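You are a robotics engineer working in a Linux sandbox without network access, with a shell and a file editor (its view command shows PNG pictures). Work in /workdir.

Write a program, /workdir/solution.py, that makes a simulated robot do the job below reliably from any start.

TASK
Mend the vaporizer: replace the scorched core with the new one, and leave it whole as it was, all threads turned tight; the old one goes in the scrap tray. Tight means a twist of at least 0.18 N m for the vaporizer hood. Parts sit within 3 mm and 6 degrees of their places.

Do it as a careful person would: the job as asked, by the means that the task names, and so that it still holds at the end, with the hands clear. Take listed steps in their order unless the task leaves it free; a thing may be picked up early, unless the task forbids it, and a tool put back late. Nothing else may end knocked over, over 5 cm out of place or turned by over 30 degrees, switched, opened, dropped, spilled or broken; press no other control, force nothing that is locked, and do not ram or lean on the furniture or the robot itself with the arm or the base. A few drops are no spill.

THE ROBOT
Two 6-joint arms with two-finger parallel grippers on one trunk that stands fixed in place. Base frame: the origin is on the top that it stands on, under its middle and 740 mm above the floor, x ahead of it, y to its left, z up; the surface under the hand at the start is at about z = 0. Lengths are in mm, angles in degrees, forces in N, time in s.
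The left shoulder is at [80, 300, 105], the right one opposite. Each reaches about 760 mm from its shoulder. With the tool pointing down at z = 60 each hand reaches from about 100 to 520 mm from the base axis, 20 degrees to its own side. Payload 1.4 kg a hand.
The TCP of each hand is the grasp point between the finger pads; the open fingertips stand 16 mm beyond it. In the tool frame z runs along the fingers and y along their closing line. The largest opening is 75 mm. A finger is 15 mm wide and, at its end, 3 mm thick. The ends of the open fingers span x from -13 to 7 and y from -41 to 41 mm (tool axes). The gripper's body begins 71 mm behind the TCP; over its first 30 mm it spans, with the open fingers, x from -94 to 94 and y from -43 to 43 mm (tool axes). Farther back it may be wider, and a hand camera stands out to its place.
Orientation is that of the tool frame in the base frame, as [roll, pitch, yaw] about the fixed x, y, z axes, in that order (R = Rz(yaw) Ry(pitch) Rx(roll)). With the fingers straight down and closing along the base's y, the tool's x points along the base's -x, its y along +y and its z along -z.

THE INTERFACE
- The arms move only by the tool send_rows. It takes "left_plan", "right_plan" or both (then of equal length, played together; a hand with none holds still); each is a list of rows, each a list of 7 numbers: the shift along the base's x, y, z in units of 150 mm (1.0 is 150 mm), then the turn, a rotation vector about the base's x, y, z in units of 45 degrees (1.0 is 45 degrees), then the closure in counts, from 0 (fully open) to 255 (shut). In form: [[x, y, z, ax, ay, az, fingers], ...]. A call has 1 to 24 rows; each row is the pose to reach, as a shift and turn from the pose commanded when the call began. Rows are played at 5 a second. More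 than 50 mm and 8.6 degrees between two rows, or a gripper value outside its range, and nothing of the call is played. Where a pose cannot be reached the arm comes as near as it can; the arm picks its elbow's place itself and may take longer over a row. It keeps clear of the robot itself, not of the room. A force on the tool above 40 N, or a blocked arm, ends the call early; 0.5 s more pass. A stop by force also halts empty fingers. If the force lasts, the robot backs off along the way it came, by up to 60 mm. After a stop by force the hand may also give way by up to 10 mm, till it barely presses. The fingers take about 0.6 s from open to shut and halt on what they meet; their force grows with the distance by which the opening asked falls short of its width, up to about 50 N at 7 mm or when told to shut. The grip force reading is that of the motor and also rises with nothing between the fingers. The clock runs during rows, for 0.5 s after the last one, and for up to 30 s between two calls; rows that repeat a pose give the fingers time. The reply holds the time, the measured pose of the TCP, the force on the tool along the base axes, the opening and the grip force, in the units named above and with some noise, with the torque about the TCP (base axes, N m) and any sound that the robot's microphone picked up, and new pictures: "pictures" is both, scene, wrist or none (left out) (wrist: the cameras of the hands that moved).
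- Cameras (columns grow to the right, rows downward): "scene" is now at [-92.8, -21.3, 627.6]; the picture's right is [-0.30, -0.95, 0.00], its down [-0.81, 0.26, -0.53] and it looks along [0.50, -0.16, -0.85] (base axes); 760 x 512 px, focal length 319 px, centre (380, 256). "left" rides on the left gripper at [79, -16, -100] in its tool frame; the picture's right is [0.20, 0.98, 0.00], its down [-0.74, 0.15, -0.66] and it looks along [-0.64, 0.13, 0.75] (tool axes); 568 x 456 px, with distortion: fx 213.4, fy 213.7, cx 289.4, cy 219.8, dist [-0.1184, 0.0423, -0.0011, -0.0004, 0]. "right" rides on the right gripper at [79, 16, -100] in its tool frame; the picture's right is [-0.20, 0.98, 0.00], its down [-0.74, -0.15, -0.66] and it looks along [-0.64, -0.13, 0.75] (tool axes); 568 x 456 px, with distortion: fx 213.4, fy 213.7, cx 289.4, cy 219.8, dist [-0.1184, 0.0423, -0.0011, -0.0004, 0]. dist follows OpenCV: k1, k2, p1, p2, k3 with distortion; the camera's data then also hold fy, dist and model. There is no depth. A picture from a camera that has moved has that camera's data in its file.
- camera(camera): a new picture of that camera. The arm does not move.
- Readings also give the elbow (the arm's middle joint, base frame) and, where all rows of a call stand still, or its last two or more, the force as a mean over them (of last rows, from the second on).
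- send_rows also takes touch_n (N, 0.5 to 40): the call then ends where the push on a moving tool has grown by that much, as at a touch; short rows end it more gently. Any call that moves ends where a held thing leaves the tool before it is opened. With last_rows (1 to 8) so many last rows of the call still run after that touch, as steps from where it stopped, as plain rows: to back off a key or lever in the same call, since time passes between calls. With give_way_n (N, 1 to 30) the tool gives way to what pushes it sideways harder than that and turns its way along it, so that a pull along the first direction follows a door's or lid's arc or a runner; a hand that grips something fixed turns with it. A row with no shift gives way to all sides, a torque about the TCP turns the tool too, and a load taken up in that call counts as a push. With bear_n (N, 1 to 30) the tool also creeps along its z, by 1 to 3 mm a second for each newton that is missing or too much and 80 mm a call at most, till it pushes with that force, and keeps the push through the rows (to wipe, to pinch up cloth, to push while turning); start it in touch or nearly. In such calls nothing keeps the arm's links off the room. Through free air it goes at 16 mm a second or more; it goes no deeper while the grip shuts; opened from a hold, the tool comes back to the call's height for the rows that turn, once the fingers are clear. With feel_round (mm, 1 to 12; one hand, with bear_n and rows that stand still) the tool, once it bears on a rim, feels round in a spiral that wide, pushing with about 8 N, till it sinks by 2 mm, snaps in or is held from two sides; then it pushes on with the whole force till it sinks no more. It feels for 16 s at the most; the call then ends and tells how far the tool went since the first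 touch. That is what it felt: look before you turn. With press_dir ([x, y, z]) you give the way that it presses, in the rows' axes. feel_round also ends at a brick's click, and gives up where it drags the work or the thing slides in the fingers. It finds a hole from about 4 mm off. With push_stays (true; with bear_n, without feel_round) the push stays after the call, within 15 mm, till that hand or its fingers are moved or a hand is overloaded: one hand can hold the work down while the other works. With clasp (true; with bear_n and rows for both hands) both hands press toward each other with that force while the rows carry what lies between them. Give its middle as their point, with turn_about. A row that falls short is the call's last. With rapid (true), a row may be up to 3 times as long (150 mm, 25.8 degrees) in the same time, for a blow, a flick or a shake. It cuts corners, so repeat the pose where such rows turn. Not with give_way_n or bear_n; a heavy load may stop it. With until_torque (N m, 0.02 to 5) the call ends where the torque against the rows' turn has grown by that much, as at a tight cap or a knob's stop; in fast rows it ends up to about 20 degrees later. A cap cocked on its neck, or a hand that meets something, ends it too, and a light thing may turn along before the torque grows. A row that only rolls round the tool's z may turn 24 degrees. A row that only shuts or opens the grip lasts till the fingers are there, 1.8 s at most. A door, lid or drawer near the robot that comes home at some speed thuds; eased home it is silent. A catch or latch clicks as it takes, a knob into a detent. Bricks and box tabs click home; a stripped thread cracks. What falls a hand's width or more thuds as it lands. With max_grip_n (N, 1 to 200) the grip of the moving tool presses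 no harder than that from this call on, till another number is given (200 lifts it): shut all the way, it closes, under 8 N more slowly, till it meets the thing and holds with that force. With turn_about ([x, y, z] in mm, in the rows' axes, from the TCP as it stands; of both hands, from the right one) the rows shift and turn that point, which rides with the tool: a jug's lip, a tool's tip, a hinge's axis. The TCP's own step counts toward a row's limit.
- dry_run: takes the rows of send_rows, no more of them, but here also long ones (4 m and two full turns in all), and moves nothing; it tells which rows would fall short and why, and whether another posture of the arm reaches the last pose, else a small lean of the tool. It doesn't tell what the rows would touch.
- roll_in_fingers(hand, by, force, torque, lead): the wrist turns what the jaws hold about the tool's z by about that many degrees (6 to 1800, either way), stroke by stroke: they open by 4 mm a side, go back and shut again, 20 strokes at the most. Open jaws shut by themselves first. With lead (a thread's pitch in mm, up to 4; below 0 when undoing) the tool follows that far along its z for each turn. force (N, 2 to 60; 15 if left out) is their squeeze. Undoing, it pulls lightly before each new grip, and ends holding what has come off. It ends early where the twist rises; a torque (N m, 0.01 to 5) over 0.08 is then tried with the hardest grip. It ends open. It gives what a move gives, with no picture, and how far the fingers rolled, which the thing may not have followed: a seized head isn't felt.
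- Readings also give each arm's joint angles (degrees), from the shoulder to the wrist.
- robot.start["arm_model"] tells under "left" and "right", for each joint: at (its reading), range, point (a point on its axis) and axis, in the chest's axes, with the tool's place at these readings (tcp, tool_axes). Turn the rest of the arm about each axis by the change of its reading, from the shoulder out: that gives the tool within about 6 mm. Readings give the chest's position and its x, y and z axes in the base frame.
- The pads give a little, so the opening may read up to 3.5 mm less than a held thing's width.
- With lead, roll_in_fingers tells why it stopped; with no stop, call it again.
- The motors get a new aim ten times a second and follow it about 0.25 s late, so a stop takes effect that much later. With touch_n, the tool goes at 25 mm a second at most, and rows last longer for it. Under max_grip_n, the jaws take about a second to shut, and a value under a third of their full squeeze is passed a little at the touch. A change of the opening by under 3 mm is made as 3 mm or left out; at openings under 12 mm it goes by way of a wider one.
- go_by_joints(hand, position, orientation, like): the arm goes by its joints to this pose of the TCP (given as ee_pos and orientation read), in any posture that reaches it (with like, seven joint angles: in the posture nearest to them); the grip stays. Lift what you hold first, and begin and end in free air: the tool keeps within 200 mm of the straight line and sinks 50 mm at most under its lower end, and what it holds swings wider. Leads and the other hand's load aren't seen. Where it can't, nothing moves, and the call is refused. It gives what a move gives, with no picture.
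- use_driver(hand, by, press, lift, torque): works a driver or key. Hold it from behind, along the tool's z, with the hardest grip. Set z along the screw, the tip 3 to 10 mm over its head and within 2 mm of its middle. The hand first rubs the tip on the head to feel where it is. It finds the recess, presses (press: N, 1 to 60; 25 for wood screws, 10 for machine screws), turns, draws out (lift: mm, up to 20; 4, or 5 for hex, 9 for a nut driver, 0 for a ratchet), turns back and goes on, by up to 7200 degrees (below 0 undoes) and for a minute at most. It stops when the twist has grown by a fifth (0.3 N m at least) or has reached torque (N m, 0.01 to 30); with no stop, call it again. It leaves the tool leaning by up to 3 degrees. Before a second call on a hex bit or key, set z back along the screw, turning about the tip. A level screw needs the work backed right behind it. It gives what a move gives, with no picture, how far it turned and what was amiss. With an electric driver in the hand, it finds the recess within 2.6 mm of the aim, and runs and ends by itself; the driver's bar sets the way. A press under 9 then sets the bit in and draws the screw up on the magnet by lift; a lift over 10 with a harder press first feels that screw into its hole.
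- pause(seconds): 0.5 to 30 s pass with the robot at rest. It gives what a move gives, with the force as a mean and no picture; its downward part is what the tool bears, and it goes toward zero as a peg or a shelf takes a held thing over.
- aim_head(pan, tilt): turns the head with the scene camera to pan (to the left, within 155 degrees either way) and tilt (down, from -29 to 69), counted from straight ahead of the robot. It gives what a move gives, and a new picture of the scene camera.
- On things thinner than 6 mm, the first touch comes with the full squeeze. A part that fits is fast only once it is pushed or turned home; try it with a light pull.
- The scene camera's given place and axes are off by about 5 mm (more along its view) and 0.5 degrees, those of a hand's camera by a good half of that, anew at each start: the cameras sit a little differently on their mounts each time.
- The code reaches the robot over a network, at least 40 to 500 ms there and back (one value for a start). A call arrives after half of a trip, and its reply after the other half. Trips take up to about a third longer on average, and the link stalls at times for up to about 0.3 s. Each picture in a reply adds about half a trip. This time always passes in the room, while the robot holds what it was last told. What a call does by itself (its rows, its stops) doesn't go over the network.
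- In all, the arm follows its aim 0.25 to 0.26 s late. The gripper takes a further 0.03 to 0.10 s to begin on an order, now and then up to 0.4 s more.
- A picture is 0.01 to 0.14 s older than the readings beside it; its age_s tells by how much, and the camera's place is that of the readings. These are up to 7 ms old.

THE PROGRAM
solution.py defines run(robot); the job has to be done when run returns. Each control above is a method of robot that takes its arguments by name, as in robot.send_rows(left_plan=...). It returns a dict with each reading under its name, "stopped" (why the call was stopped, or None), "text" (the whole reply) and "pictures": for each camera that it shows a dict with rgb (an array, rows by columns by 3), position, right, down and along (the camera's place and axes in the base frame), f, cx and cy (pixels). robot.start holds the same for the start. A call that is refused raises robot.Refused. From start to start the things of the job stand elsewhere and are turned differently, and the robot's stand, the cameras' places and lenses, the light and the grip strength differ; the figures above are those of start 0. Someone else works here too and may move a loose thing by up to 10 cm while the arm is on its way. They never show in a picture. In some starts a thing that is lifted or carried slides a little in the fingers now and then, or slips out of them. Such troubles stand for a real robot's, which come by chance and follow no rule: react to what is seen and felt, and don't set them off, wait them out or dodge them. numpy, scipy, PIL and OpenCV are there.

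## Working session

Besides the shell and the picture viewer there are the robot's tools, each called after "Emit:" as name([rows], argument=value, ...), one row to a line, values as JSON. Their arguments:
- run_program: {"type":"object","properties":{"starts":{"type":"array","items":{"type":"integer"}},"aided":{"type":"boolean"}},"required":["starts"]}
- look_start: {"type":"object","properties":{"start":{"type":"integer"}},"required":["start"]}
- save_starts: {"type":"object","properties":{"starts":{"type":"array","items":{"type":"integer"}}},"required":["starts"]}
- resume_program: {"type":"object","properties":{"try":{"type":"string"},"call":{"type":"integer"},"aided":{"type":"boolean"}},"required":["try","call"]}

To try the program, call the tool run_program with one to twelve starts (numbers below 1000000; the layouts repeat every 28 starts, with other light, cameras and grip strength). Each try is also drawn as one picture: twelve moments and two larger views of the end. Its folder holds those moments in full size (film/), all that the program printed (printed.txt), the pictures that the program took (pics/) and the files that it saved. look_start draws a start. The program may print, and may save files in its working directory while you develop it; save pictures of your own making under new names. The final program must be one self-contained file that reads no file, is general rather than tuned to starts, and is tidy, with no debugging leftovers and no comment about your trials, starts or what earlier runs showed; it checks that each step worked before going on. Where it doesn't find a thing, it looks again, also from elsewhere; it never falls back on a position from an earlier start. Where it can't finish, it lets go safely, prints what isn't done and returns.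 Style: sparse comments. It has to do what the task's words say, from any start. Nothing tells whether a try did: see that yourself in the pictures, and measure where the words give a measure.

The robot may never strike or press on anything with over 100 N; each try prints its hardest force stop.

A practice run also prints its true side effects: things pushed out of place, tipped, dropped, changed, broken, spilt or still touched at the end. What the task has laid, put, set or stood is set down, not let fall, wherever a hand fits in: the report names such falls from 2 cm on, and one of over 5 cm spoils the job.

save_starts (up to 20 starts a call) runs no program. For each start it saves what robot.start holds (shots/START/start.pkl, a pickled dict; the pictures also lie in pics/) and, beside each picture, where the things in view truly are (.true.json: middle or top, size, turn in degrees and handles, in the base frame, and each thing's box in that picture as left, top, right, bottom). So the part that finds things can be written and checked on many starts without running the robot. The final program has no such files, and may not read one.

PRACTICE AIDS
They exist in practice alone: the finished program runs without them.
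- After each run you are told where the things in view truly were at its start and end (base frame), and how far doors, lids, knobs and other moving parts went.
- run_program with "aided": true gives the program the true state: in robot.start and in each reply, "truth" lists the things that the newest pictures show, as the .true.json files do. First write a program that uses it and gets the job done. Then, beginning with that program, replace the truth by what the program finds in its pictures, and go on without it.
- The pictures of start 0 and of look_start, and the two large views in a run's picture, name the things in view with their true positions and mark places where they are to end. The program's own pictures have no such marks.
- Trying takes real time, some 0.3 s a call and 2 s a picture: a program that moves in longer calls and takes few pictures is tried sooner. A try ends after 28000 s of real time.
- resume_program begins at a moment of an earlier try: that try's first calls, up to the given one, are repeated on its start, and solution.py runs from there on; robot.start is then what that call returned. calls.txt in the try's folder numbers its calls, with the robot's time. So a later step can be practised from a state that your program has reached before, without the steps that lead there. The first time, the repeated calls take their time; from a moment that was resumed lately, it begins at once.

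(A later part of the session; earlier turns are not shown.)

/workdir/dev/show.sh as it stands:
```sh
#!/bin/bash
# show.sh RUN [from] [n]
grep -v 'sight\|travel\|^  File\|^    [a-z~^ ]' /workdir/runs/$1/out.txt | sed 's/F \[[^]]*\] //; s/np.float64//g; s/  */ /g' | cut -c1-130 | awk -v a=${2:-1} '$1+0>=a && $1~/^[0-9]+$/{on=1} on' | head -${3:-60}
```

Emit:
run_program(starts=[100,101,102,103,104,105,106,107,108,109,110,111], aided=true)

```text
start 100: the program ran to its end; ended at 641 s after 248 calls; force stops 0; side effects: none; picture: runs/026_start100/film.png
truly, at the start (base frame, mm): desk vaporizer middle [202.0, 192.0, 38.0], turned -75.0 degrees; new core middle [347.0, 213.0, 20.0], turned 20.0 degrees; mouthpiece middle [202.0, 192.0, 173.0], turned -75.0 degrees; vaporizer hood middle [202.0, 192.0, 110.0], turned -75.0 degrees; scrap tray inside top [211.0, -86.0, 4.0], turned -4.0 degrees; vape box middle [570.0, -240.0, 11.0], turned -56.0 degrees; leaflet middle [471.0, 573.0, 133.0], turned -78.0 degrees; scrap tray middle [211.0, -86.0, 11.0], turned -4.0 degrees; tissue box middle [570.0, -30.0, 63.0], turned -71.0 degrees; flower tin middle [570.0, -590.0, 23.0], turned -125.0 degrees
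truly, at the end (base frame, mm): desk vaporizer middle [202.0, 192.0, 38.0], turned -75.0 degrees; new core middle [259.0, 172.0, 88.0], turned -1.0 degrees; seal ring middle [245.0, 163.0, 63.0], turned -171.0 degrees; herb chamber middle [239.0, 110.0, 17.0], turned 4.0 degrees; screen cap middle [239.0, 110.0, 36.0], turned 5.0 degrees; mouthpiece middle [-41.0, 480.0, 11.0], turned -98.0 degrees; vaporizer hood middle [191.0, 459.0, 27.0], turned 6.0 degrees; scorched core middle [395.0, 62.0, 20.0], turned -79.0 degrees; scrap tray inside top [211.0, -86.0, 4.0], turned -4.0 degrees; vape box middle [570.0, -240.0, 11.0], turned -56.0 degrees; scrap tray middle [211.0, -86.0, 11.0], turned -4.0 degrees; tissue box middle [570.0, -30.0, 63.0], turned -71.0 degrees; flower tin middle [570.0, -590.0, 23.0], turned -125.0 degrees
cpu 91 MISHAP the seal ring is not in the fingers | MISHAP the seal ring is not in the fingers | MISHAP stopped in row 3 (left hand): the held thing left the tool; the commanded pose is now the mea | MISHAP stopped in row 2 (left hand): the held thing left the tool; the commanded pose is now the mea | MISHAP stopped in row 3 (left hand): the held thing left the tool; the commanded pose is now the mea | END

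start 101: the program ran to its end; ended at 888 s after 359 calls; force stops 0; side effects: none; picture: runs/026_start101/film.png
truly, at the start (base frame, mm): desk vaporizer middle [349.0, -135.0, 38.0], turned -107.0 degrees; new core middle [439.0, -521.0, 20.0], turned 63.0 degrees; mouthpiece middle [349.0, -136.0, 173.0], turned -107.0 degrees; vaporizer hood middle [349.0, -135.0, 110.0], turned -107.0 degrees; scrap tray inside top [262.0, -385.0, 4.0], turned 27.0 degrees; scrap tray middle [262.0, -385.0, 11.0], turned 27.0 degrees; leaflet middle [590.0, -6.0, 133.0], turned -91.0 degrees; tissue box middle [670.0, -530.0, 63.0], turned -71.0 degrees
truly, at the end (base frame, mm): desk vaporizer middle [349.0, -135.0, 38.0], turned -107.0 degrees; new core middle [351.0, -494.0, 18.0], turned 171.0 degrees; seal ring middle [393.0, -111.0, 63.0], turned 165.0 degrees; herb chamber middle [385.0, -241.0, 17.0], turned -83.0 degrees; screen cap middle [384.0, -241.0, 36.0], turned -84.0 degrees; mouthpiece middle [14.0, -130.0, 11.0], turned 152.0 degrees; vaporizer hood middle [218.0, -110.0, 48.0], turned -66.0 degrees; scorched core middle [325.0, -89.0, 78.0], turned -108.0 degrees; scrap tray inside top [262.0, -385.0, 4.0], turned 27.0 degrees; scrap tray middle [262.0, -385.0, 11.0], turned 27.0 degrees; leaflet middle [590.0, -6.0, 133.0], turned -91.0 degrees
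cpu 122 MISHAP stopped in row 3 (right hand): the held thing left the tool; the commanded pose is now the me | MISHAP stopped in row 3 (right hand): the held thing left the tool; the commanded pose is now the me | MISHAP stopped in row 3 (right hand): the held thing left the tool; the commanded pose is now the me | MISHAP stopped in row 3 (right hand): the held thing left the tool; the commanded pose is now the me | MISHAP the seal ring is not in the fingers | MISHAP stopped in row 3 (right hand): the held thing left the tool; the commanded pose is now the me | END

start 102: the program ran to its end; ended at 612 s after 209 calls; force stops 0; side effects: none; picture: runs/026_start102/film.png
truly, at the start (base frame, mm): desk vaporizer middle [358.0, 262.0, 38.0], turned -60.0 degrees; new core middle [408.0, 120.0, 20.0], turned 125.0 degrees; mouthpiece middle [358.0, 262.0, 173.0], turned -60.0 degrees; vaporizer hood middle [358.0, 262.0, 110.0], turned -60.0 degrees; scrap tray inside top [441.0, -81.0, 4.0], turned -106.0 degrees; scrap tray middle [441.0, -81.0, 11.0], turned -106.0 degrees; vape box middle [670.0, -240.0, 11.0], turned -56.0 degrees; leaflet middle [587.0, 554.0, 133.0], turned -94.0 degrees; tissue box middle [670.0, -30.0, 63.0], turned -71.0 degrees; flower tin middle [670.0, -590.0, 23.0], turned -125.0 degrees
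truly, at the end (base frame, mm): desk vaporizer middle [358.0, 262.0, 38.0], turned -60.0 degrees; new core middle [427.0, 143.0, 19.0], turned 134.0 degrees; seal ring middle [405.0, 248.0, 63.0], turned -127.0 degrees; herb chamber middle [291.0, 414.0, 17.0], turned -60.0 degrees; screen cap middle [291.0, 415.0, 36.0], turned -59.0 degrees; mouthpiece middle [198.0, 306.0, 11.0], turned 64.0 degrees; vaporizer hood middle [174.0, 208.0, 27.0], turned 45.0 degrees; scorched core middle [424.0, 321.0, 20.0], turned 109.0 degrees; scrap tray inside top [441.0, -81.0, 4.0], turned -106.0 degrees; scrap tray middle [441.0, -81.0, 11.0], turned -106.0 degrees; vape box middle [670.0, -240.0, 11.0], turned -56.0 degrees; tissue box middle [670.0, -30.0, 63.0], turned -71.0 degrees; flower tin middle [670.0, -590.0, 23.0], turned -125.0 degrees
cpu 106 END

start 103: the program ran to its end; ended at 713 s after 258 calls; force stops 0; side effects: none; picture: runs/026_start103/film.png
truly, at the start (base frame, mm): desk vaporizer middle [294.0, -165.0, 38.0], turned -123.0 degrees; new core middle [451.0, -136.0, 20.0], turned -81.0 degrees; mouthpiece middle [293.0, -165.0, 173.0], turned -123.0 degrees; vaporizer hood middle [294.0, -165.0, 110.0], turned -123.0 degrees; scrap tray inside top [372.0, -387.0, 4.0], turned 70.0 degrees; scrap tray middle [372.0, -387.0, 11.0], turned 70.0 degrees; leaflet middle [541.0, 148.0, 133.0], turned -81.0 degrees; tissue box middle [670.0, -430.0, 63.0], turned -71.0 degrees
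truly, at the end (base frame, mm): desk vaporizer middle [294.0, -165.0, 38.0], turned -123.0 degrees; new core middle [382.0, -272.0, 18.0], turned 33.0 degrees; seal ring middle [293.0, -206.0, 63.0], turned 101.0 degrees; screen cap middle [366.0, -216.0, 40.0], turned -51.0 degrees; mouthpiece middle [199.0, -343.0, 11.0], turned -40.0 degrees; vaporizer hood middle [162.0, -176.0, 27.0], turned -36.0 degrees; scorched core middle [254.0, -325.0, 20.0], turned -127.0 degrees; scrap tray inside top [372.0, -387.0, 4.0], turned 70.0 degrees; leaflet middle [541.0, 148.0, 133.0], turned -81.0 degrees; scrap tray middle [372.0, -387.0, 11.0], turned 70.0 degrees
cpu 129 MISHAP stopped in row 3 (right hand): the held thing left the tool; the commanded pose is now the me | MISHAP stopped in row 3 (right hand): the held thing left the tool; the commanded pose is now the me | MISHAP stopped in row 3 (right hand): the held thing left the tool; the commanded pose is now the me | MISHAP the seal ring is not in the fingers | MISHAP stopped in row 3 (right hand): the held thing left the tool; the commanded pose is now the me | MISHAP stopped in row 3 (right hand): the held thing left the tool; the commanded pose is now the me | END

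start 104: the program ran to its end; ended at 677 s after 289 calls; force stops 0; side effects: vape stem is still touched; vape core old was dropped, not set down; picture: runs/026_start104/film.png
truly, at the start (base frame, mm): desk vaporizer middle [337.0, -125.0, 38.0], turned -143.0 degrees; new core middle [433.0, -318.0, 20.0], turned 87.0 degrees; mouthpiece middle [337.0, -125.0, 173.0], turned -143.0 degrees; vaporizer hood middle [337.0, -125.0, 110.0], turned -143.0 degrees; leaflet middle [591.0, 107.0, 133.0], turned -91.0 degrees; scrap tray middle [184.0, -427.0, 11.0], turned -153.0 degrees; tissue box middle [670.0, -430.0, 63.0], turned -71.0 degrees
truly, at the end (base frame, mm): desk vaporizer middle [337.0, -125.0, 38.0], turned -143.0 degrees; seal ring middle [346.0, -76.0, 63.0], turned 58.0 degrees; herb chamber middle [328.0, -180.0, 75.0], turned -166.0 degrees; screen cap middle [327.0, -180.0, 94.0], turned -162.0 degrees; mouthpiece middle [32.0, -187.0, 13.0], turned -82.0 degrees; vaporizer hood middle [162.0, -86.0, 27.0], turned -40.0 degrees; scorched core middle [445.0, -49.0, 20.0], turned 13.0 degrees; scrap tray inside top [184.0, -427.0, 4.0], turned -153.0 degrees; leaflet middle [591.0, 107.0, 133.0], turned -91.0 degrees; scrap tray middle [184.0, -427.0, 11.0], turned -153.0 degrees
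cpu 102 MISHAP stopped in row 3 (right hand): the held thing left the tool; the commanded pose is now the me | MISHAP stopped in row 3 (right hand): the held thing left the tool; the commanded pose is now the me | MISHAP the seal ring is not in the fingers | MISHAP the seal ring is not in the fingers | MISHAP the seal ring is not in the fingers | MISHAP the seal ring is not in the fingers | END

start 105: the program ran to its end; ended at 485 s after 193 calls; force stops 0; side effects: vape core old was dropped, not set down; picture: runs/026_start105/film.png
truly, at the start (base frame, mm): desk vaporizer middle [247.0, 272.0, 38.0], turned -133.0 degrees; new core middle [177.0, 131.0, 20.0], turned -143.0 degrees; screen cap middle [248.0, 272.0, 133.0], turned -133.0 degrees; mouthpiece middle [432.0, 242.0, 11.0], turned -113.0 degrees; vaporizer hood middle [247.0, 272.0, 110.0], turned -132.0 degrees; scrap tray inside top [339.0, -127.0, 4.0], turned -56.0 degrees; scrap tray middle [339.0, -127.0, 11.0], turned -56.0 degrees; vape box middle [620.0, -240.0, 11.0], turned -56.0 degrees; leaflet middle [515.0, 480.0, 133.0], turned -106.0 degrees; tissue box middle [620.0, -30.0, 63.0], turned -71.0 degrees; flower tin middle [620.0, -590.0, 23.0], turned -125.0 degrees
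truly, at the end (base frame, mm): desk vaporizer middle [246.0, 272.0, 38.0], turned -133.0 degrees; new core middle [304.0, -42.0, 20.0], turned 82.0 degrees; vaporizer hood middle [225.0, -75.0, 27.0], turned 173.0 degrees; scrap tray inside top [339.0, -127.0, 4.0], turned -56.0 degrees; scrap tray middle [339.0, -127.0, 11.0], turned -56.0 degrees; vape box middle [620.0, -240.0, 11.0], turned -56.0 degrees; tissue box middle [620.0, -30.0, 63.0], turned -71.0 degrees; flower tin middle [620.0, -590.0, 23.0], turned -125.0 degrees
cpu 65 END

start 106: the program ran to its end; ended at 541 s after 194 calls; force stops 0; side effects: repair table b lemon is still touched; picture: runs/026_start106/film.png
truly, at the start (base frame, mm): desk vaporizer middle [305.0, -193.0, 38.0], turned -89.0 degrees; new core middle [397.0, -63.0, 20.0], turned -74.0 degrees; mouthpiece middle [305.0, -193.0, 173.0], turned -89.0 degrees; vaporizer hood middle [305.0, -193.0, 110.0], turned -89.0 degrees; scrap tray inside top [373.0, -370.0, 4.0], turned -33.0 degrees; scrap tray middle [373.0, -370.0, 11.0], turned -33.0 degrees; tissue box middle [670.0, -430.0, 63.0], turned -71.0 degrees; leaflet middle [572.0, 19.0, 133.0], turned -94.0 degrees
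truly, at the end (base frame, mm): desk vaporizer middle [305.0, -193.0, 38.0], turned -89.0 degrees; new core middle [292.0, -105.0, 18.0], turned 105.0 degrees; seal ring middle [338.0, -156.0, 63.0], turned -54.0 degrees; herb chamber middle [272.0, -344.0, 17.0], turned -70.0 degrees; screen cap middle [271.0, -344.0, 36.0], turned -69.0 degrees; mouthpiece middle [556.0, -344.0, 11.0], turned 48.0 degrees; vaporizer hood middle [274.0, -48.0, 27.0], turned 19.0 degrees; scorched core middle [455.0, -95.0, 18.0], turned 166.0 degrees; scrap tray inside top [373.0, -370.0, 4.0], turned -33.0 degrees; tissue box middle [673.0, -431.0, 63.0], turned -71.0 degrees; scrap tray middle [373.0, -370.0, 11.0], turned -33.0 degrees; vape box middle [670.0, -640.0, 11.0], turned -56.0 degrees; leaflet middle [574.0, 19.0, 133.0], turned -93.0 degrees
cpu 67 END

start 107: the program ran to its end; ended at 585 s after 232 calls; force stops 0; side effects: vape core old was dropped, not set down; picture: runs/026_start107/film.png
truly, at the start (base frame, mm): desk vaporizer middle [207.0, -99.0, 38.0], turned -121.0 degrees; new core middle [340.0, -45.0, 20.0], turned 98.0 degrees; mouthpiece middle [207.0, -99.0, 173.0], turned -121.0 degrees; vaporizer hood middle [207.0, -99.0, 110.0], turned -121.0 degrees; scrap tray inside top [470.0, -389.0, 4.0], turned -103.0 degrees; scrap tray middle [470.0, -389.0, 11.0], turned -103.0 degrees; leaflet middle [606.0, 123.0, 133.0], turned -102.0 degrees; tissue box middle [670.0, -330.0, 63.0], turned -71.0 degrees; vape box middle [670.0, -540.0, 11.0], turned -56.0 degrees
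truly, at the end (base frame, mm): desk vaporizer middle [207.0, -99.0, 38.0], turned -121.0 degrees; new core middle [475.0, -290.0, 19.0], turned 70.0 degrees; seal ring middle [254.0, -84.0, 63.0], turned -115.0 degrees; herb chamber middle [181.0, -51.0, 76.0], turned -161.0 degrees; screen cap middle [164.0, 33.0, 8.0], turned 110.0 degrees; mouthpiece middle [103.0, -169.0, 11.0], turned -149.0 degrees; vaporizer hood middle [203.0, -725.0, 21.0], turned 90.0 degrees; scorched core middle [220.0, 33.0, 19.0], turned -64.0 degrees; scrap tray inside top [470.0, -390.0, 4.0], turned -102.0 degrees; leaflet middle [606.0, 123.0, 133.0], turned -102.0 degrees; aroma pod middle [385.0, -1085.0, 24.0], turned -90.0 degrees; scrap tray middle [470.0, -390.0, 11.0], turned -102.0 degrees
cpu 90 MISHAP the seal ring is not in the fingers | END

start 108: the program ran to its end; ended at 559 s after 201 calls; force stops 0; side effects: none; picture: runs/026_start108/film.png
truly, at the start (base frame, mm): desk vaporizer middle [271.0, -125.0, 38.0], turned -76.0 degrees; new core middle [258.0, -423.0, 20.0], turned 40.0 degrees; mouthpiece middle [271.0, -125.0, 173.0], turned -76.0 degrees; vaporizer hood middle [271.0, -125.0, 110.0], turned -76.0 degrees; scrap tray inside top [465.0, -516.0, 4.0], turned -121.0 degrees; scrap tray middle [465.0, -516.0, 11.0], turned -121.0 degrees; leaflet middle [516.0, 16.0, 133.0], turned -103.0 degrees; tissue box middle [670.0, -430.0, 63.0], turned -71.0 degrees
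truly, at the end (base frame, mm): desk vaporizer middle [271.0, -125.0, 38.0], turned -76.0 degrees; new core middle [259.0, -316.0, 20.0], turned 128.0 degrees; seal ring middle [294.0, -81.0, 63.0], turned -98.0 degrees; herb chamber middle [210.0, 13.0, 17.0], turned -97.0 degrees; screen cap middle [210.0, 12.0, 36.0], turned -96.0 degrees; mouthpiece middle [123.0, -273.0, 11.0], turned 127.0 degrees; vaporizer hood middle [270.0, -240.0, 27.0], turned 78.0 degrees; scorched core middle [282.0, -79.0, 88.0], turned -77.0 degrees; scrap tray inside top [465.0, -516.0, 4.0], turned -121.0 degrees; leaflet middle [516.0, 16.0, 133.0], turned -103.0 degrees; scrap tray middle [465.0, -516.0, 11.0], turned -121.0 degrees
cpu 75 MISHAP the seal ring is not in the fingers | END

start 109: the program ran to its end; ended at 627 s after 240 calls; force stops 0; side effects: vape core old was dropped, not set down; picture: runs/026_start109/film.png
truly, at the start (base frame, mm): desk vaporizer middle [266.0, -137.0, 38.0], turned -121.0 degrees; new core middle [302.0, -268.0, 20.0], turned 178.0 degrees; mouthpiece middle [266.0, -137.0, 173.0], turned -121.0 degrees; vaporizer hood middle [266.0, -137.0, 110.0], turned -121.0 degrees; scrap tray inside top [365.0, -420.0, 4.0], turned -59.0 degrees; leaflet middle [542.0, 219.0, 133.0], turned -83.0 degrees; scrap tray middle [365.0, -420.0, 11.0], turned -59.0 degrees; tissue box middle [670.0, -330.0, 63.0], turned -71.0 degrees
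truly, at the end (base frame, mm): desk vaporizer middle [266.0, -137.0, 38.0], turned -121.0 degrees; new core middle [39.0, -420.0, 18.0], turned -63.0 degrees; seal ring middle [258.0, -90.0, 63.0], turned -62.0 degrees; herb chamber middle [346.0, -194.0, 17.0], turned -160.0 degrees; screen cap middle [382.0, -133.0, 8.0], turned -158.0 degrees; mouthpiece middle [126.0, -184.0, 11.0], turned -62.0 degrees; vaporizer hood middle [5.0, -131.0, 27.0], turned 110.0 degrees; scorched core middle [444.0, -40.0, 20.0], turned -117.0 degrees; scrap tray inside top [365.0, -420.0, 4.0], turned -59.0 degrees; leaflet middle [542.0, 219.0, 133.0], turned -83.0 degrees
cpu 80 MISHAP the seal ring is not in the fingers | MISHAP the core came along with the ring | MISHAP stopped in row 3 (right hand): the held thing left the tool; the commanded pose is now the me | END

start 110: the program ran to its end; ended at 643 s after 258 calls; force stops 1, the hardest at 41 N; side effects: vape screen on the floor; vape core old was dropped, not set down; picture: runs/026_start110/film.png
truly, at the start (base frame, mm): desk vaporizer middle [231.0, -139.0, 38.0], turned -53.0 degrees; new core middle [314.0, -283.0, 20.0], turned 141.0 degrees; mouthpiece middle [231.0, -139.0, 173.0], turned -53.0 degrees; vaporizer hood middle [231.0, -139.0, 110.0], turned -53.0 degrees; scrap tray inside top [232.0, -421.0, 4.0], turned -40.0 degrees; scrap tray middle [232.0, -421.0, 11.0], turned -40.0 degrees; tissue box middle [620.0, -480.0, 63.0], turned -71.0 degrees; leaflet middle [539.0, -26.0, 133.0], turned -94.0 degrees
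truly, at the end (base frame, mm): new core middle [363.0, -176.0, 20.0], turned -179.0 degrees; mouthpiece middle [-77.0, 107.0, 11.0], turned -103.0 degrees; vaporizer hood middle [434.0, 344.0, 27.0], turned 32.0 degrees; scorched core middle [396.0, -299.0, 18.0], turned -7.0 degrees; leaflet middle [539.0, -26.0, 133.0], turned -94.0 degrees
cpu 100 MOVED desk vaporizer [231.0, -139.0, 38.0] [222.0, -148.0, 98.0] -53.0 -55.0 | MISHAP the vaporizer is not where it was | MOVED desk vaporizer [221.0, -147.0, 98.0] [223.0, -150.0, 38.0] -55.0 -44.0 | MISHAP the core came along with the ring | MISHAP the core came along with the ring | MISHAP stopped in row 2 (right hand): the held thing left the tool; the commanded pose is now the me | END

start 111: the program ran to its end; ended at 753 s after 289 calls; force stops 0; side effects: none; picture: runs/026_start111/film.png
truly, at the start (base frame, mm): desk vaporizer middle [316.0, 325.0, 38.0], turned -75.0 degrees; new core middle [349.0, 149.0, 20.0], turned 169.0 degrees; mouthpiece middle [316.0, 324.0, 173.0], turned -76.0 degrees; vaporizer hood middle [316.0, 325.0, 110.0], turned -75.0 degrees; scrap tray inside top [385.0, -134.0, 4.0], turned -66.0 degrees; scrap tray middle [385.0, -134.0, 11.0], turned -66.0 degrees; leaflet middle [553.0, 492.0, 133.0], turned -89.0 degrees; vape box middle [670.0, -240.0, 11.0], turned -56.0 degrees; tissue box middle [670.0, -30.0, 63.0], turned -71.0 degrees; flower tin middle [670.0, -590.0, 23.0], turned -125.0 degrees
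truly, at the end (base frame, mm): desk vaporizer middle [316.0, 325.0, 38.0], turned -75.0 degrees; new core middle [349.0, 149.0, 20.0], turned 169.0 degrees; seal ring middle [316.0, 321.0, 103.0], turned -39.0 degrees; herb chamber middle [297.0, 292.0, 77.0], turned -27.0 degrees; screen cap middle [240.0, 257.0, 8.0], turned -13.0 degrees; mouthpiece middle [270.0, 806.0, 11.0], turned -94.0 degrees; vaporizer hood middle [405.0, 617.0, 27.0], turned 71.0 degrees; scorched core middle [317.0, 325.0, 85.0], turned -79.0 degrees; scrap tray inside top [385.0, -134.0, 4.0], turned -66.0 degrees; leaflet middle [553.0, 492.0, 133.0], turned -89.0 degrees; scrap tray middle [385.0, -134.0, 11.0], turned -66.0 degrees; vape box middle [670.0, -240.0, 11.0], turned -56.0 degrees; tissue box middle [670.0, -30.0, 63.0], turned -71.0 degrees
cpu 120 MISHAP stopped in row 3 (left hand): the held thing left the tool; the commanded pose is now the mea | MISHAP the seal ring is not in the fingers | MISHAP the seal ring is not in the fingers | MISHAP stopped in row 3 (left hand): the held thing left the tool; the commanded pose is now the mea | MISHAP the seal ring is not in the fingers | MISHAP stopped in row 3 (left hand): the held thing left the tool; the commanded pose is now the mea | END
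```

```bash
cd /workdir/runs; for s in $(seq 100 111); do echo "S$s $(grep -h '>> PULL\|>> TROUBLE\|MISHAP\|RETRY' 026_start$s/out.txt | sed 's/np.float64//g; s/>> PULL//; s/MISHAP stopped.*/STOP/; s/MISHAP the seal ring is not in the fingers/LOST/; s/MISHAP the core.*/CORE/; s/[(),]//g; s/\.0 / /g' | cut -c1-70| paste -sd'|')"; done
```

```text
S100  8.3 10 9.1 107 0 -> 34.2 0.2 17.9 4| 8.3 16 0.1 106.9 0 -> 38.7 0.1 40.9 0|LOST| 8.3 10 0.1 106.2 0 -> 38.7 0 40.7 0|LOST| 8.3 45 8.1 103.6 0 -> 35.1 0.2 18.3 0|STOP|STOP|STOP| 8.3 10 9.3 106 0 -> 34.2 0.5 16.4 5
S101 STOP|STOP|STOP|STOP| 8.3 10 0.2 104.6 0 -> 38.9 0 39.3 0|LOST|STOP| 8.3 45 7.3 104.3 0 -> 35.1 0.4 18.2 0|STOP| 8.3 16 10 104.9 0 -> 33.7 0 39.2 0|LOST|STOP|STOP| 8.3 10 0.1 104.4 0 -> 38.5 0.1 39.5 0|LOST| 8.3 16 0 106.6 0 -> 38.5 0 42.5 0|LOST| 8.3 16 7.8 105.6 0 -> 34.8 0.8 17.6 5| 7 10 29 117.6 17 -> 33.7 0 31.4 42|LOST| 7 16 35.1 118 41 -> 32.9 0 71.4 180|LOST| 8.3 10 10.1 104.8 0 -> 34.4 2.8 14.7 180|>> TROUBLE stopped in row 5 right hand: the held thing left the tool; 
S102  8.3 10 10.5 105.3 0 -> 34.4 0.3 14.5 1| 7 16 21.7 117.8 41 -> 32.2 1.3 21.6 41| 8.3 16 9 105.4 0 -> 34.7 0.7 17.6 0| 8.3 16 10.5 106 0 -> 34.7 0.9 16.7 3
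S103 STOP| 8.3 16 7.7 103.9 0 -> 35.1 0.7 16.9 1|STOP|STOP| 8.3 10 0 103.2 0 -> 38.9 0.2 36.7 0|LOST|STOP| 8.3 16 7.6 105.7 0 -> 35.1 1.1 16.5 4|STOP| 8.3 16 9.4 104.5 0 -> 34 0.9 19.3 0|LOST| 8.3 45 9.1 106.1 0 -> 34 0.4 21.7 0|LOST| 8.3 45 7.6 105.3 0 -> 35.1 0.3 18.5 0|LOST
S104 STOP|STOP| 8.3 45 8.7 106.4 0 -> 34.2 1 20 1|LOST| 8.3 10 0.1 103.5 0 -> 37.9 0 39.3 0|LOST| 8.3 45 0 106.6 0 -> 37.9 0.2 41.4 0|LOST| 8.3 10 0.1 104.6 0 -> 37.9 0 39.6 0|LOST| 8.3 10 6.2 103.9 0 -> 34.9 0.9 14.9 4|STOP|STOP| 8.3 45 6.4 106.5 0 -> 35 1 18.3 2
S105  8.3 45 7.2 104.9 0 -> 35.4 0.7 17.2 0| 8.3 10 7.5 107.5 0 -> 35.4 0.7 18.8 4| 8.3 16 6.4 106.5 0 -> 34.8 1.1 17.4 3
S106  8.3 10 10.4 103.9 0 -> 34.3 0.9 13.3 1| 8.3 45 10 104 0 -> 34.7 0.3 13.9 1| 8.3 45 10.1 106.4 0 -> 34.5 0.8 17.8 1
S107  8.3 10 7.5 106.4 0 -> 35.1 0.4 19.5 0|LOST| 8.3 16 10.2 107 0 -> 34 0.4 17.7 4| 7 45 21.3 105.9 0 -> 31.7 1.6 18 0| 8.3 10 9.6 106.4 0 -> 33.8 0.3 18 2| 8.3 10 6.4 105.3 0 -> 34.6 0.6 15.6 4
S108  8.3 16 9.2 106.7 0 -> 34.2 0.7 17.7 1| 8.3 10 6.8 106.3 0 -> 34.7 0 40 0|LOST| 8.3 45 7.3 104.9 0 -> 35 0.5 18.4 0| 8.3 16 6.8 105 0 -> 35 0.6 16.3 3
S109  8.3 16 9.1 105.5 0 -> 34 0.8 16.8 4| 8.3 16 0 105 0 -> 38.6 0.1 36.4 0|LOST| 8.3 16 7.8 104.8 0 -> 35.2 1.2 16.9 3| 8.3 16 8.1 103.2 0 -> 36.6 7.8 11.3 0|CORE|STOP| 9.3 10 8.3 106.9 0 -> 35.2 0.8 18.5 1
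S110 MISHAP the vaporizer is not where it was| 8.3 10 6.7 100.1 0 -> 36.3 6.5 8 0|CORE| 9.3 16 7 98.9 0 -> 36.7 6.7 6.7 0|CORE|STOP| 7 10 26.3 105.2 0 -> 32.8 0.1 27.4 33|LOST| 7 16 27.5 117.9 32 -> 31.2 1.4 18.5 33| 10.3 10 7.4 107.7 0 -> 35.2 0.7 18.7 0| 10.3 16 7.6 108.4 0 -> 35.2 0.8 19.3 0
S111 STOP| 8.3 45 0.1 102 0 -> 39 0 37.8 0|LOST| 8.3 10 0 102.6 0 -> 39 0.1 36.1 0|LOST|STOP| 8.3 45 0 103.3 0 -> 38.5 0.1 37.8 0|LOST|STOP| 8.3 16 7.8 104.6 0 -> 34.8 1.3 15.5 3| 8.3 45 0.2 102 0 -> 38.5 0 36.5 0|LOST| 8.3 10 6.8 104.2 0 -> 34.6 1.2 14.9 0|STOP| 8.3 16 7.7 105.3 0 -> 35.1 0.1 29.8 27|LOST| 7 16 33.8 110.1 28 -> 33 0 23 44|LOST|>> TROUBLE the seal ring cannot be taken from where it is|>> TROUBLE cannot unpack non-iterable NoneType object|>> TROUBLE cannot unpack non-iterable NoneType object
```

```bash
cd /workdir/dev; ./show.sh 026_start110 40 18; n=$(grep -B1 -m1 'MISHAP stopped' ../runs/026_start101/out.txt | head -1 | cut -d' ' -f1); ./show.sh 026_start101 $((n-4)) 24 | grep -v 'fit\|plan' | cut -c1-110
```

```text
40 hood>aside [ 212. -143.1 135.4] lag [-2.6 0.4 -7.1 1. ] Mz 0.05 w 74.6 0.2 stops so far: 1, the hardest at 41 N
 fit vaporizer hood 0.66 [ 217.2 -145.6 112.5] tilt 0.3 moved [-0.5 -0.1 0.3] ERR [-5.8 4.4 0.5] ttilt 0
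41 hood>aside [ 212.5 -143.8 136. ] lag [-2.4 -0.6 -6.7 0.8] Mz 0.02 w 53.0 34.2 stops so far: 1, the hardest at 41 N
42 hood>aside [ 219.2 -150.3 137. ] lag [-0.3 -2.1 -6.6 -0.4] Mz 0.0 w 53.0 34.9 stops so far: 1, the hardest at 41 N
43 hood>aside [ 219.3 -150.5 136.8] lag [-0.5 0.5 -0.2 0.1] Mz 0.03 w 53.0 34.2 stops so far: 1, the hardest at 41 N
44 hood>aside [ 219.2 -150.5 137.1] lag [-0.3 0.2 0.1 -0.1] Mz 0.01 w 73.9 0.1 stops so far: 1, the hardest at 41 N
45 hood>aside [ 212.7 -143.1 136.5] lag [-2.3 0.3 -7.1 0.8] Mz 0.02 w 73.9 0.1 stops so far: 1, the hardest at 41 N
 fit vaporizer hood 0.67 [ 217.6 -145.4 113.4] tilt 0.3 moved [-0.4 -0.1 -0.1] ERR [-5.4 4.6 0.4] ttilt 0
46 hood>aside [ 213.1 -143.8 137.3] lag [-1.9 -0.7 -6.5 0.7] Mz 0.0 w 53.5 32.8 stops so far: 1, the hardest at 41 N
47 hood>aside [ 219.7 -149.6 138. ] lag [-0.2 -1.5 -6.4 0.2] Mz -0.06 w 53.2 32.4 stops so far: 1, the hardest at 41 N
48 hood>aside [ 219.3 -149.4 138. ] lag [-1. 0.9 0. 0.3] Mz -0.02 w 53.2 32.4 stops so far: 1, the hardest at 41 N
49 hood>aside [ 219.2 -149.3 138.2] lag [-0.8 0.6 0.2 0.1] Mz -0.01 w 74.4 0.1 stops so far: 1, the hardest at 41 N
50 hood>aside [ 213.7 -143.6 138. ] lag [-1.5 -0.3 -6.2 1.1] Mz 0.02 w 74.4 0.0 stops so far: 1, the hardest at 41 N
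 fit vaporizer hood 0.68 [ 217.7 -145.5 114.6] tilt 0.3 moved [-0.5 -0.2 0.5] ERR [-5.3 4.5 0.6] ttilt 0
51 hood>aside [ 213.2 -143.8 138.6] lag [-2.2 -0.7 -5.8 0.8] Mz -0.01 w 53.7 33.1 stops so far: 1, the hardest at 41 N
52 hood>aside [ 219.7 -149.7 139.1] lag [-0.3 -1.7 -6.5 0.4] Mz -0.05 w 53.7 33.1 stops so far: 1, the hardest at 41 N
53 hood>aside [ 219.6 -149.7 138.8] lag [-0.7 0.7 -0.3 0.2] Mz 0.01 w 53.7 33.9 stops so far: 1, the hardest at 41 N
54 hood>aside [ 219.6 -149.7 138.9] lag [-0.5 0.5 -0.2 0.2] Mz 0.01 w 73.7 0.0 stops so far: 1, the hardest at 41 N
70 ring>aside [ 342.4 -131.9 130.6] lag [-0.1 -0.5 4.3 0.1] Mz 0.02 w 51.1 0.1
71 ring>aside [ 343.8 -133.7 105.1] lag [-0.3 0.9 3.8 0.1] Mz 0.02 w 51.1 0.2
72 ring>aside [ 343.8 -133.5 105.1] lag [-0.3 1.2 3.8 0.1] Mz 0.04 w 35.9 22.1
73 ring>aside [ 343.5 -133.8 104.8] lag [-0.6 0.9 3.5 0.2] Mz -0.04 w 42.9 0.1
74 ring>aside [ 343.5 -133.6 104.8] lag [0. 0. 0. 0.] Mz 0.0 w 35.5 56.5 stopped in row 3 (right hand): the he
MISHAP stopped in row 3 (right hand): the held thing left the tool; the commanded pose is now the measured one
75 ring>aside [ 343.4 -133.4 105.1] lag [-0.1 0.2 0.3 0. ] Mz 0.04 w 35.5 57.1
76 ring>aside [ 343.3 -133.3 105.1] lag [-0.2 0.3 0.3 0. ] Mz 0.0 w 50.7 0.0
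77 ring>aside [ 343.9 -132.6 136.8] lag [-0.1 0.2 1.6 -0.1] Mz -0.02 w 50.7 0.0
78 ring>aside [ 342.3 -132.4 137. ] lag [-0.5 0.1 3.6 0.1] Mz 0.02 w 50.7 0.0
79 ring>aside [ 342.6 -133.4 104. ] lag [-0.7 1.1 1.7 -0.2] Mz -0.02 w 50.7 0.0
80 ring>aside [ 343.1 -133.1 106. ] lag [-0.1 0.7 3.3 -0.2] Mz -0.03 w 50.7 0.1
81 ring>aside [ 343.3 -133.3 105.9] lag [ 0.1 0.4 3.2 -0.2] Mz -0.02 w 35.9 21.4
82 ring>aside [ 343.3 -133.4 105.9] lag [-0. 0.5 3.2 -0.1] Mz 0.0 w 42.9 0.2
83 ring>aside [ 343.3 -133.2 105.8] lag [0. 0. 0. 0.] Mz 0.02 w 35.5 56.6 stopped in row 3 (right hand): the h
MISHAP stopped in row 3 (right hand): the held thing left the tool; the commanded pose is now the measured one
84 ring>aside [ 343.2 -133.2 106. ] lag [-0.1 0.1 0.2 0. ] Mz 0.03 w 35.5 56.3
85 ring>aside [ 343.2 -133.1 106.1] lag [-0.1 0.1 0.3 0. ] Mz 0.03 w 50.3 0.1
86 ring>aside [ 342.7 -133.3 136.9] lag [-1. -1.1 0.7 -0.1] Mz -0.01 w 50.3 0.0
87 ring>aside [ 343.2 -133.7 104.3] lag [0.4 0.2 2.9 0.3] Mz -0.02 w 50.3 0.1
```

```bash
cd /workdir; ls dev; wc -l dev/*.py; cat dev/mk.sh
```

```text
arm.py
bench.py
bundle.py
crop.py
devhead.py
devtail.py
ed.py
fake.py
job.py
kin.py
mk.sh
offl.py
old
refit.py
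shapes.py
show.sh
stub.py
util.py
vis.py
x1.py
x10.py
x11.py
x12.py
x2.py
x3.py
x4.py
x5.py
x6.py
x7.py
x8.py
x9.py
xarm.py
xlib.py
   177 dev/arm.py
   246 dev/bench.py
    44 dev/bundle.py
    10 dev/crop.py
    42 dev/devhead.py
     9 dev/devtail.py
    11 dev/ed.py
    16 dev/fake.py
   560 dev/job.py
   123 dev/kin.py
    17 dev/offl.py
    22 dev/refit.py
    55 dev/shapes.py
    18 dev/stub.py
    36 dev/util.py
   344 dev/vis.py
    26 dev/x1.py
    26 dev/x10.py
     3 dev/x11.py
    39 dev/x12.py
    10 dev/x2.py
    45 dev/x3.py
    41 dev/x4.py
    35 dev/x5.py
    24 dev/x6.py
     6 dev/x7.py
    27 dev/x8.py
    20 dev/x9.py
    45 dev/xarm.py
     6 dev/xlib.py
  2083 total
#!/bin/bash
# dev build: mk.sh main1.py [main2.py ...]
cd /workdir/dev; cat devhead.py kin.py vis.py shapes.py arm.py bench.py job.py "$@" devtail.py | grep -v 'import \*  #DEV' > ../solution.py; python3 -m py_compile ../solution.py
```

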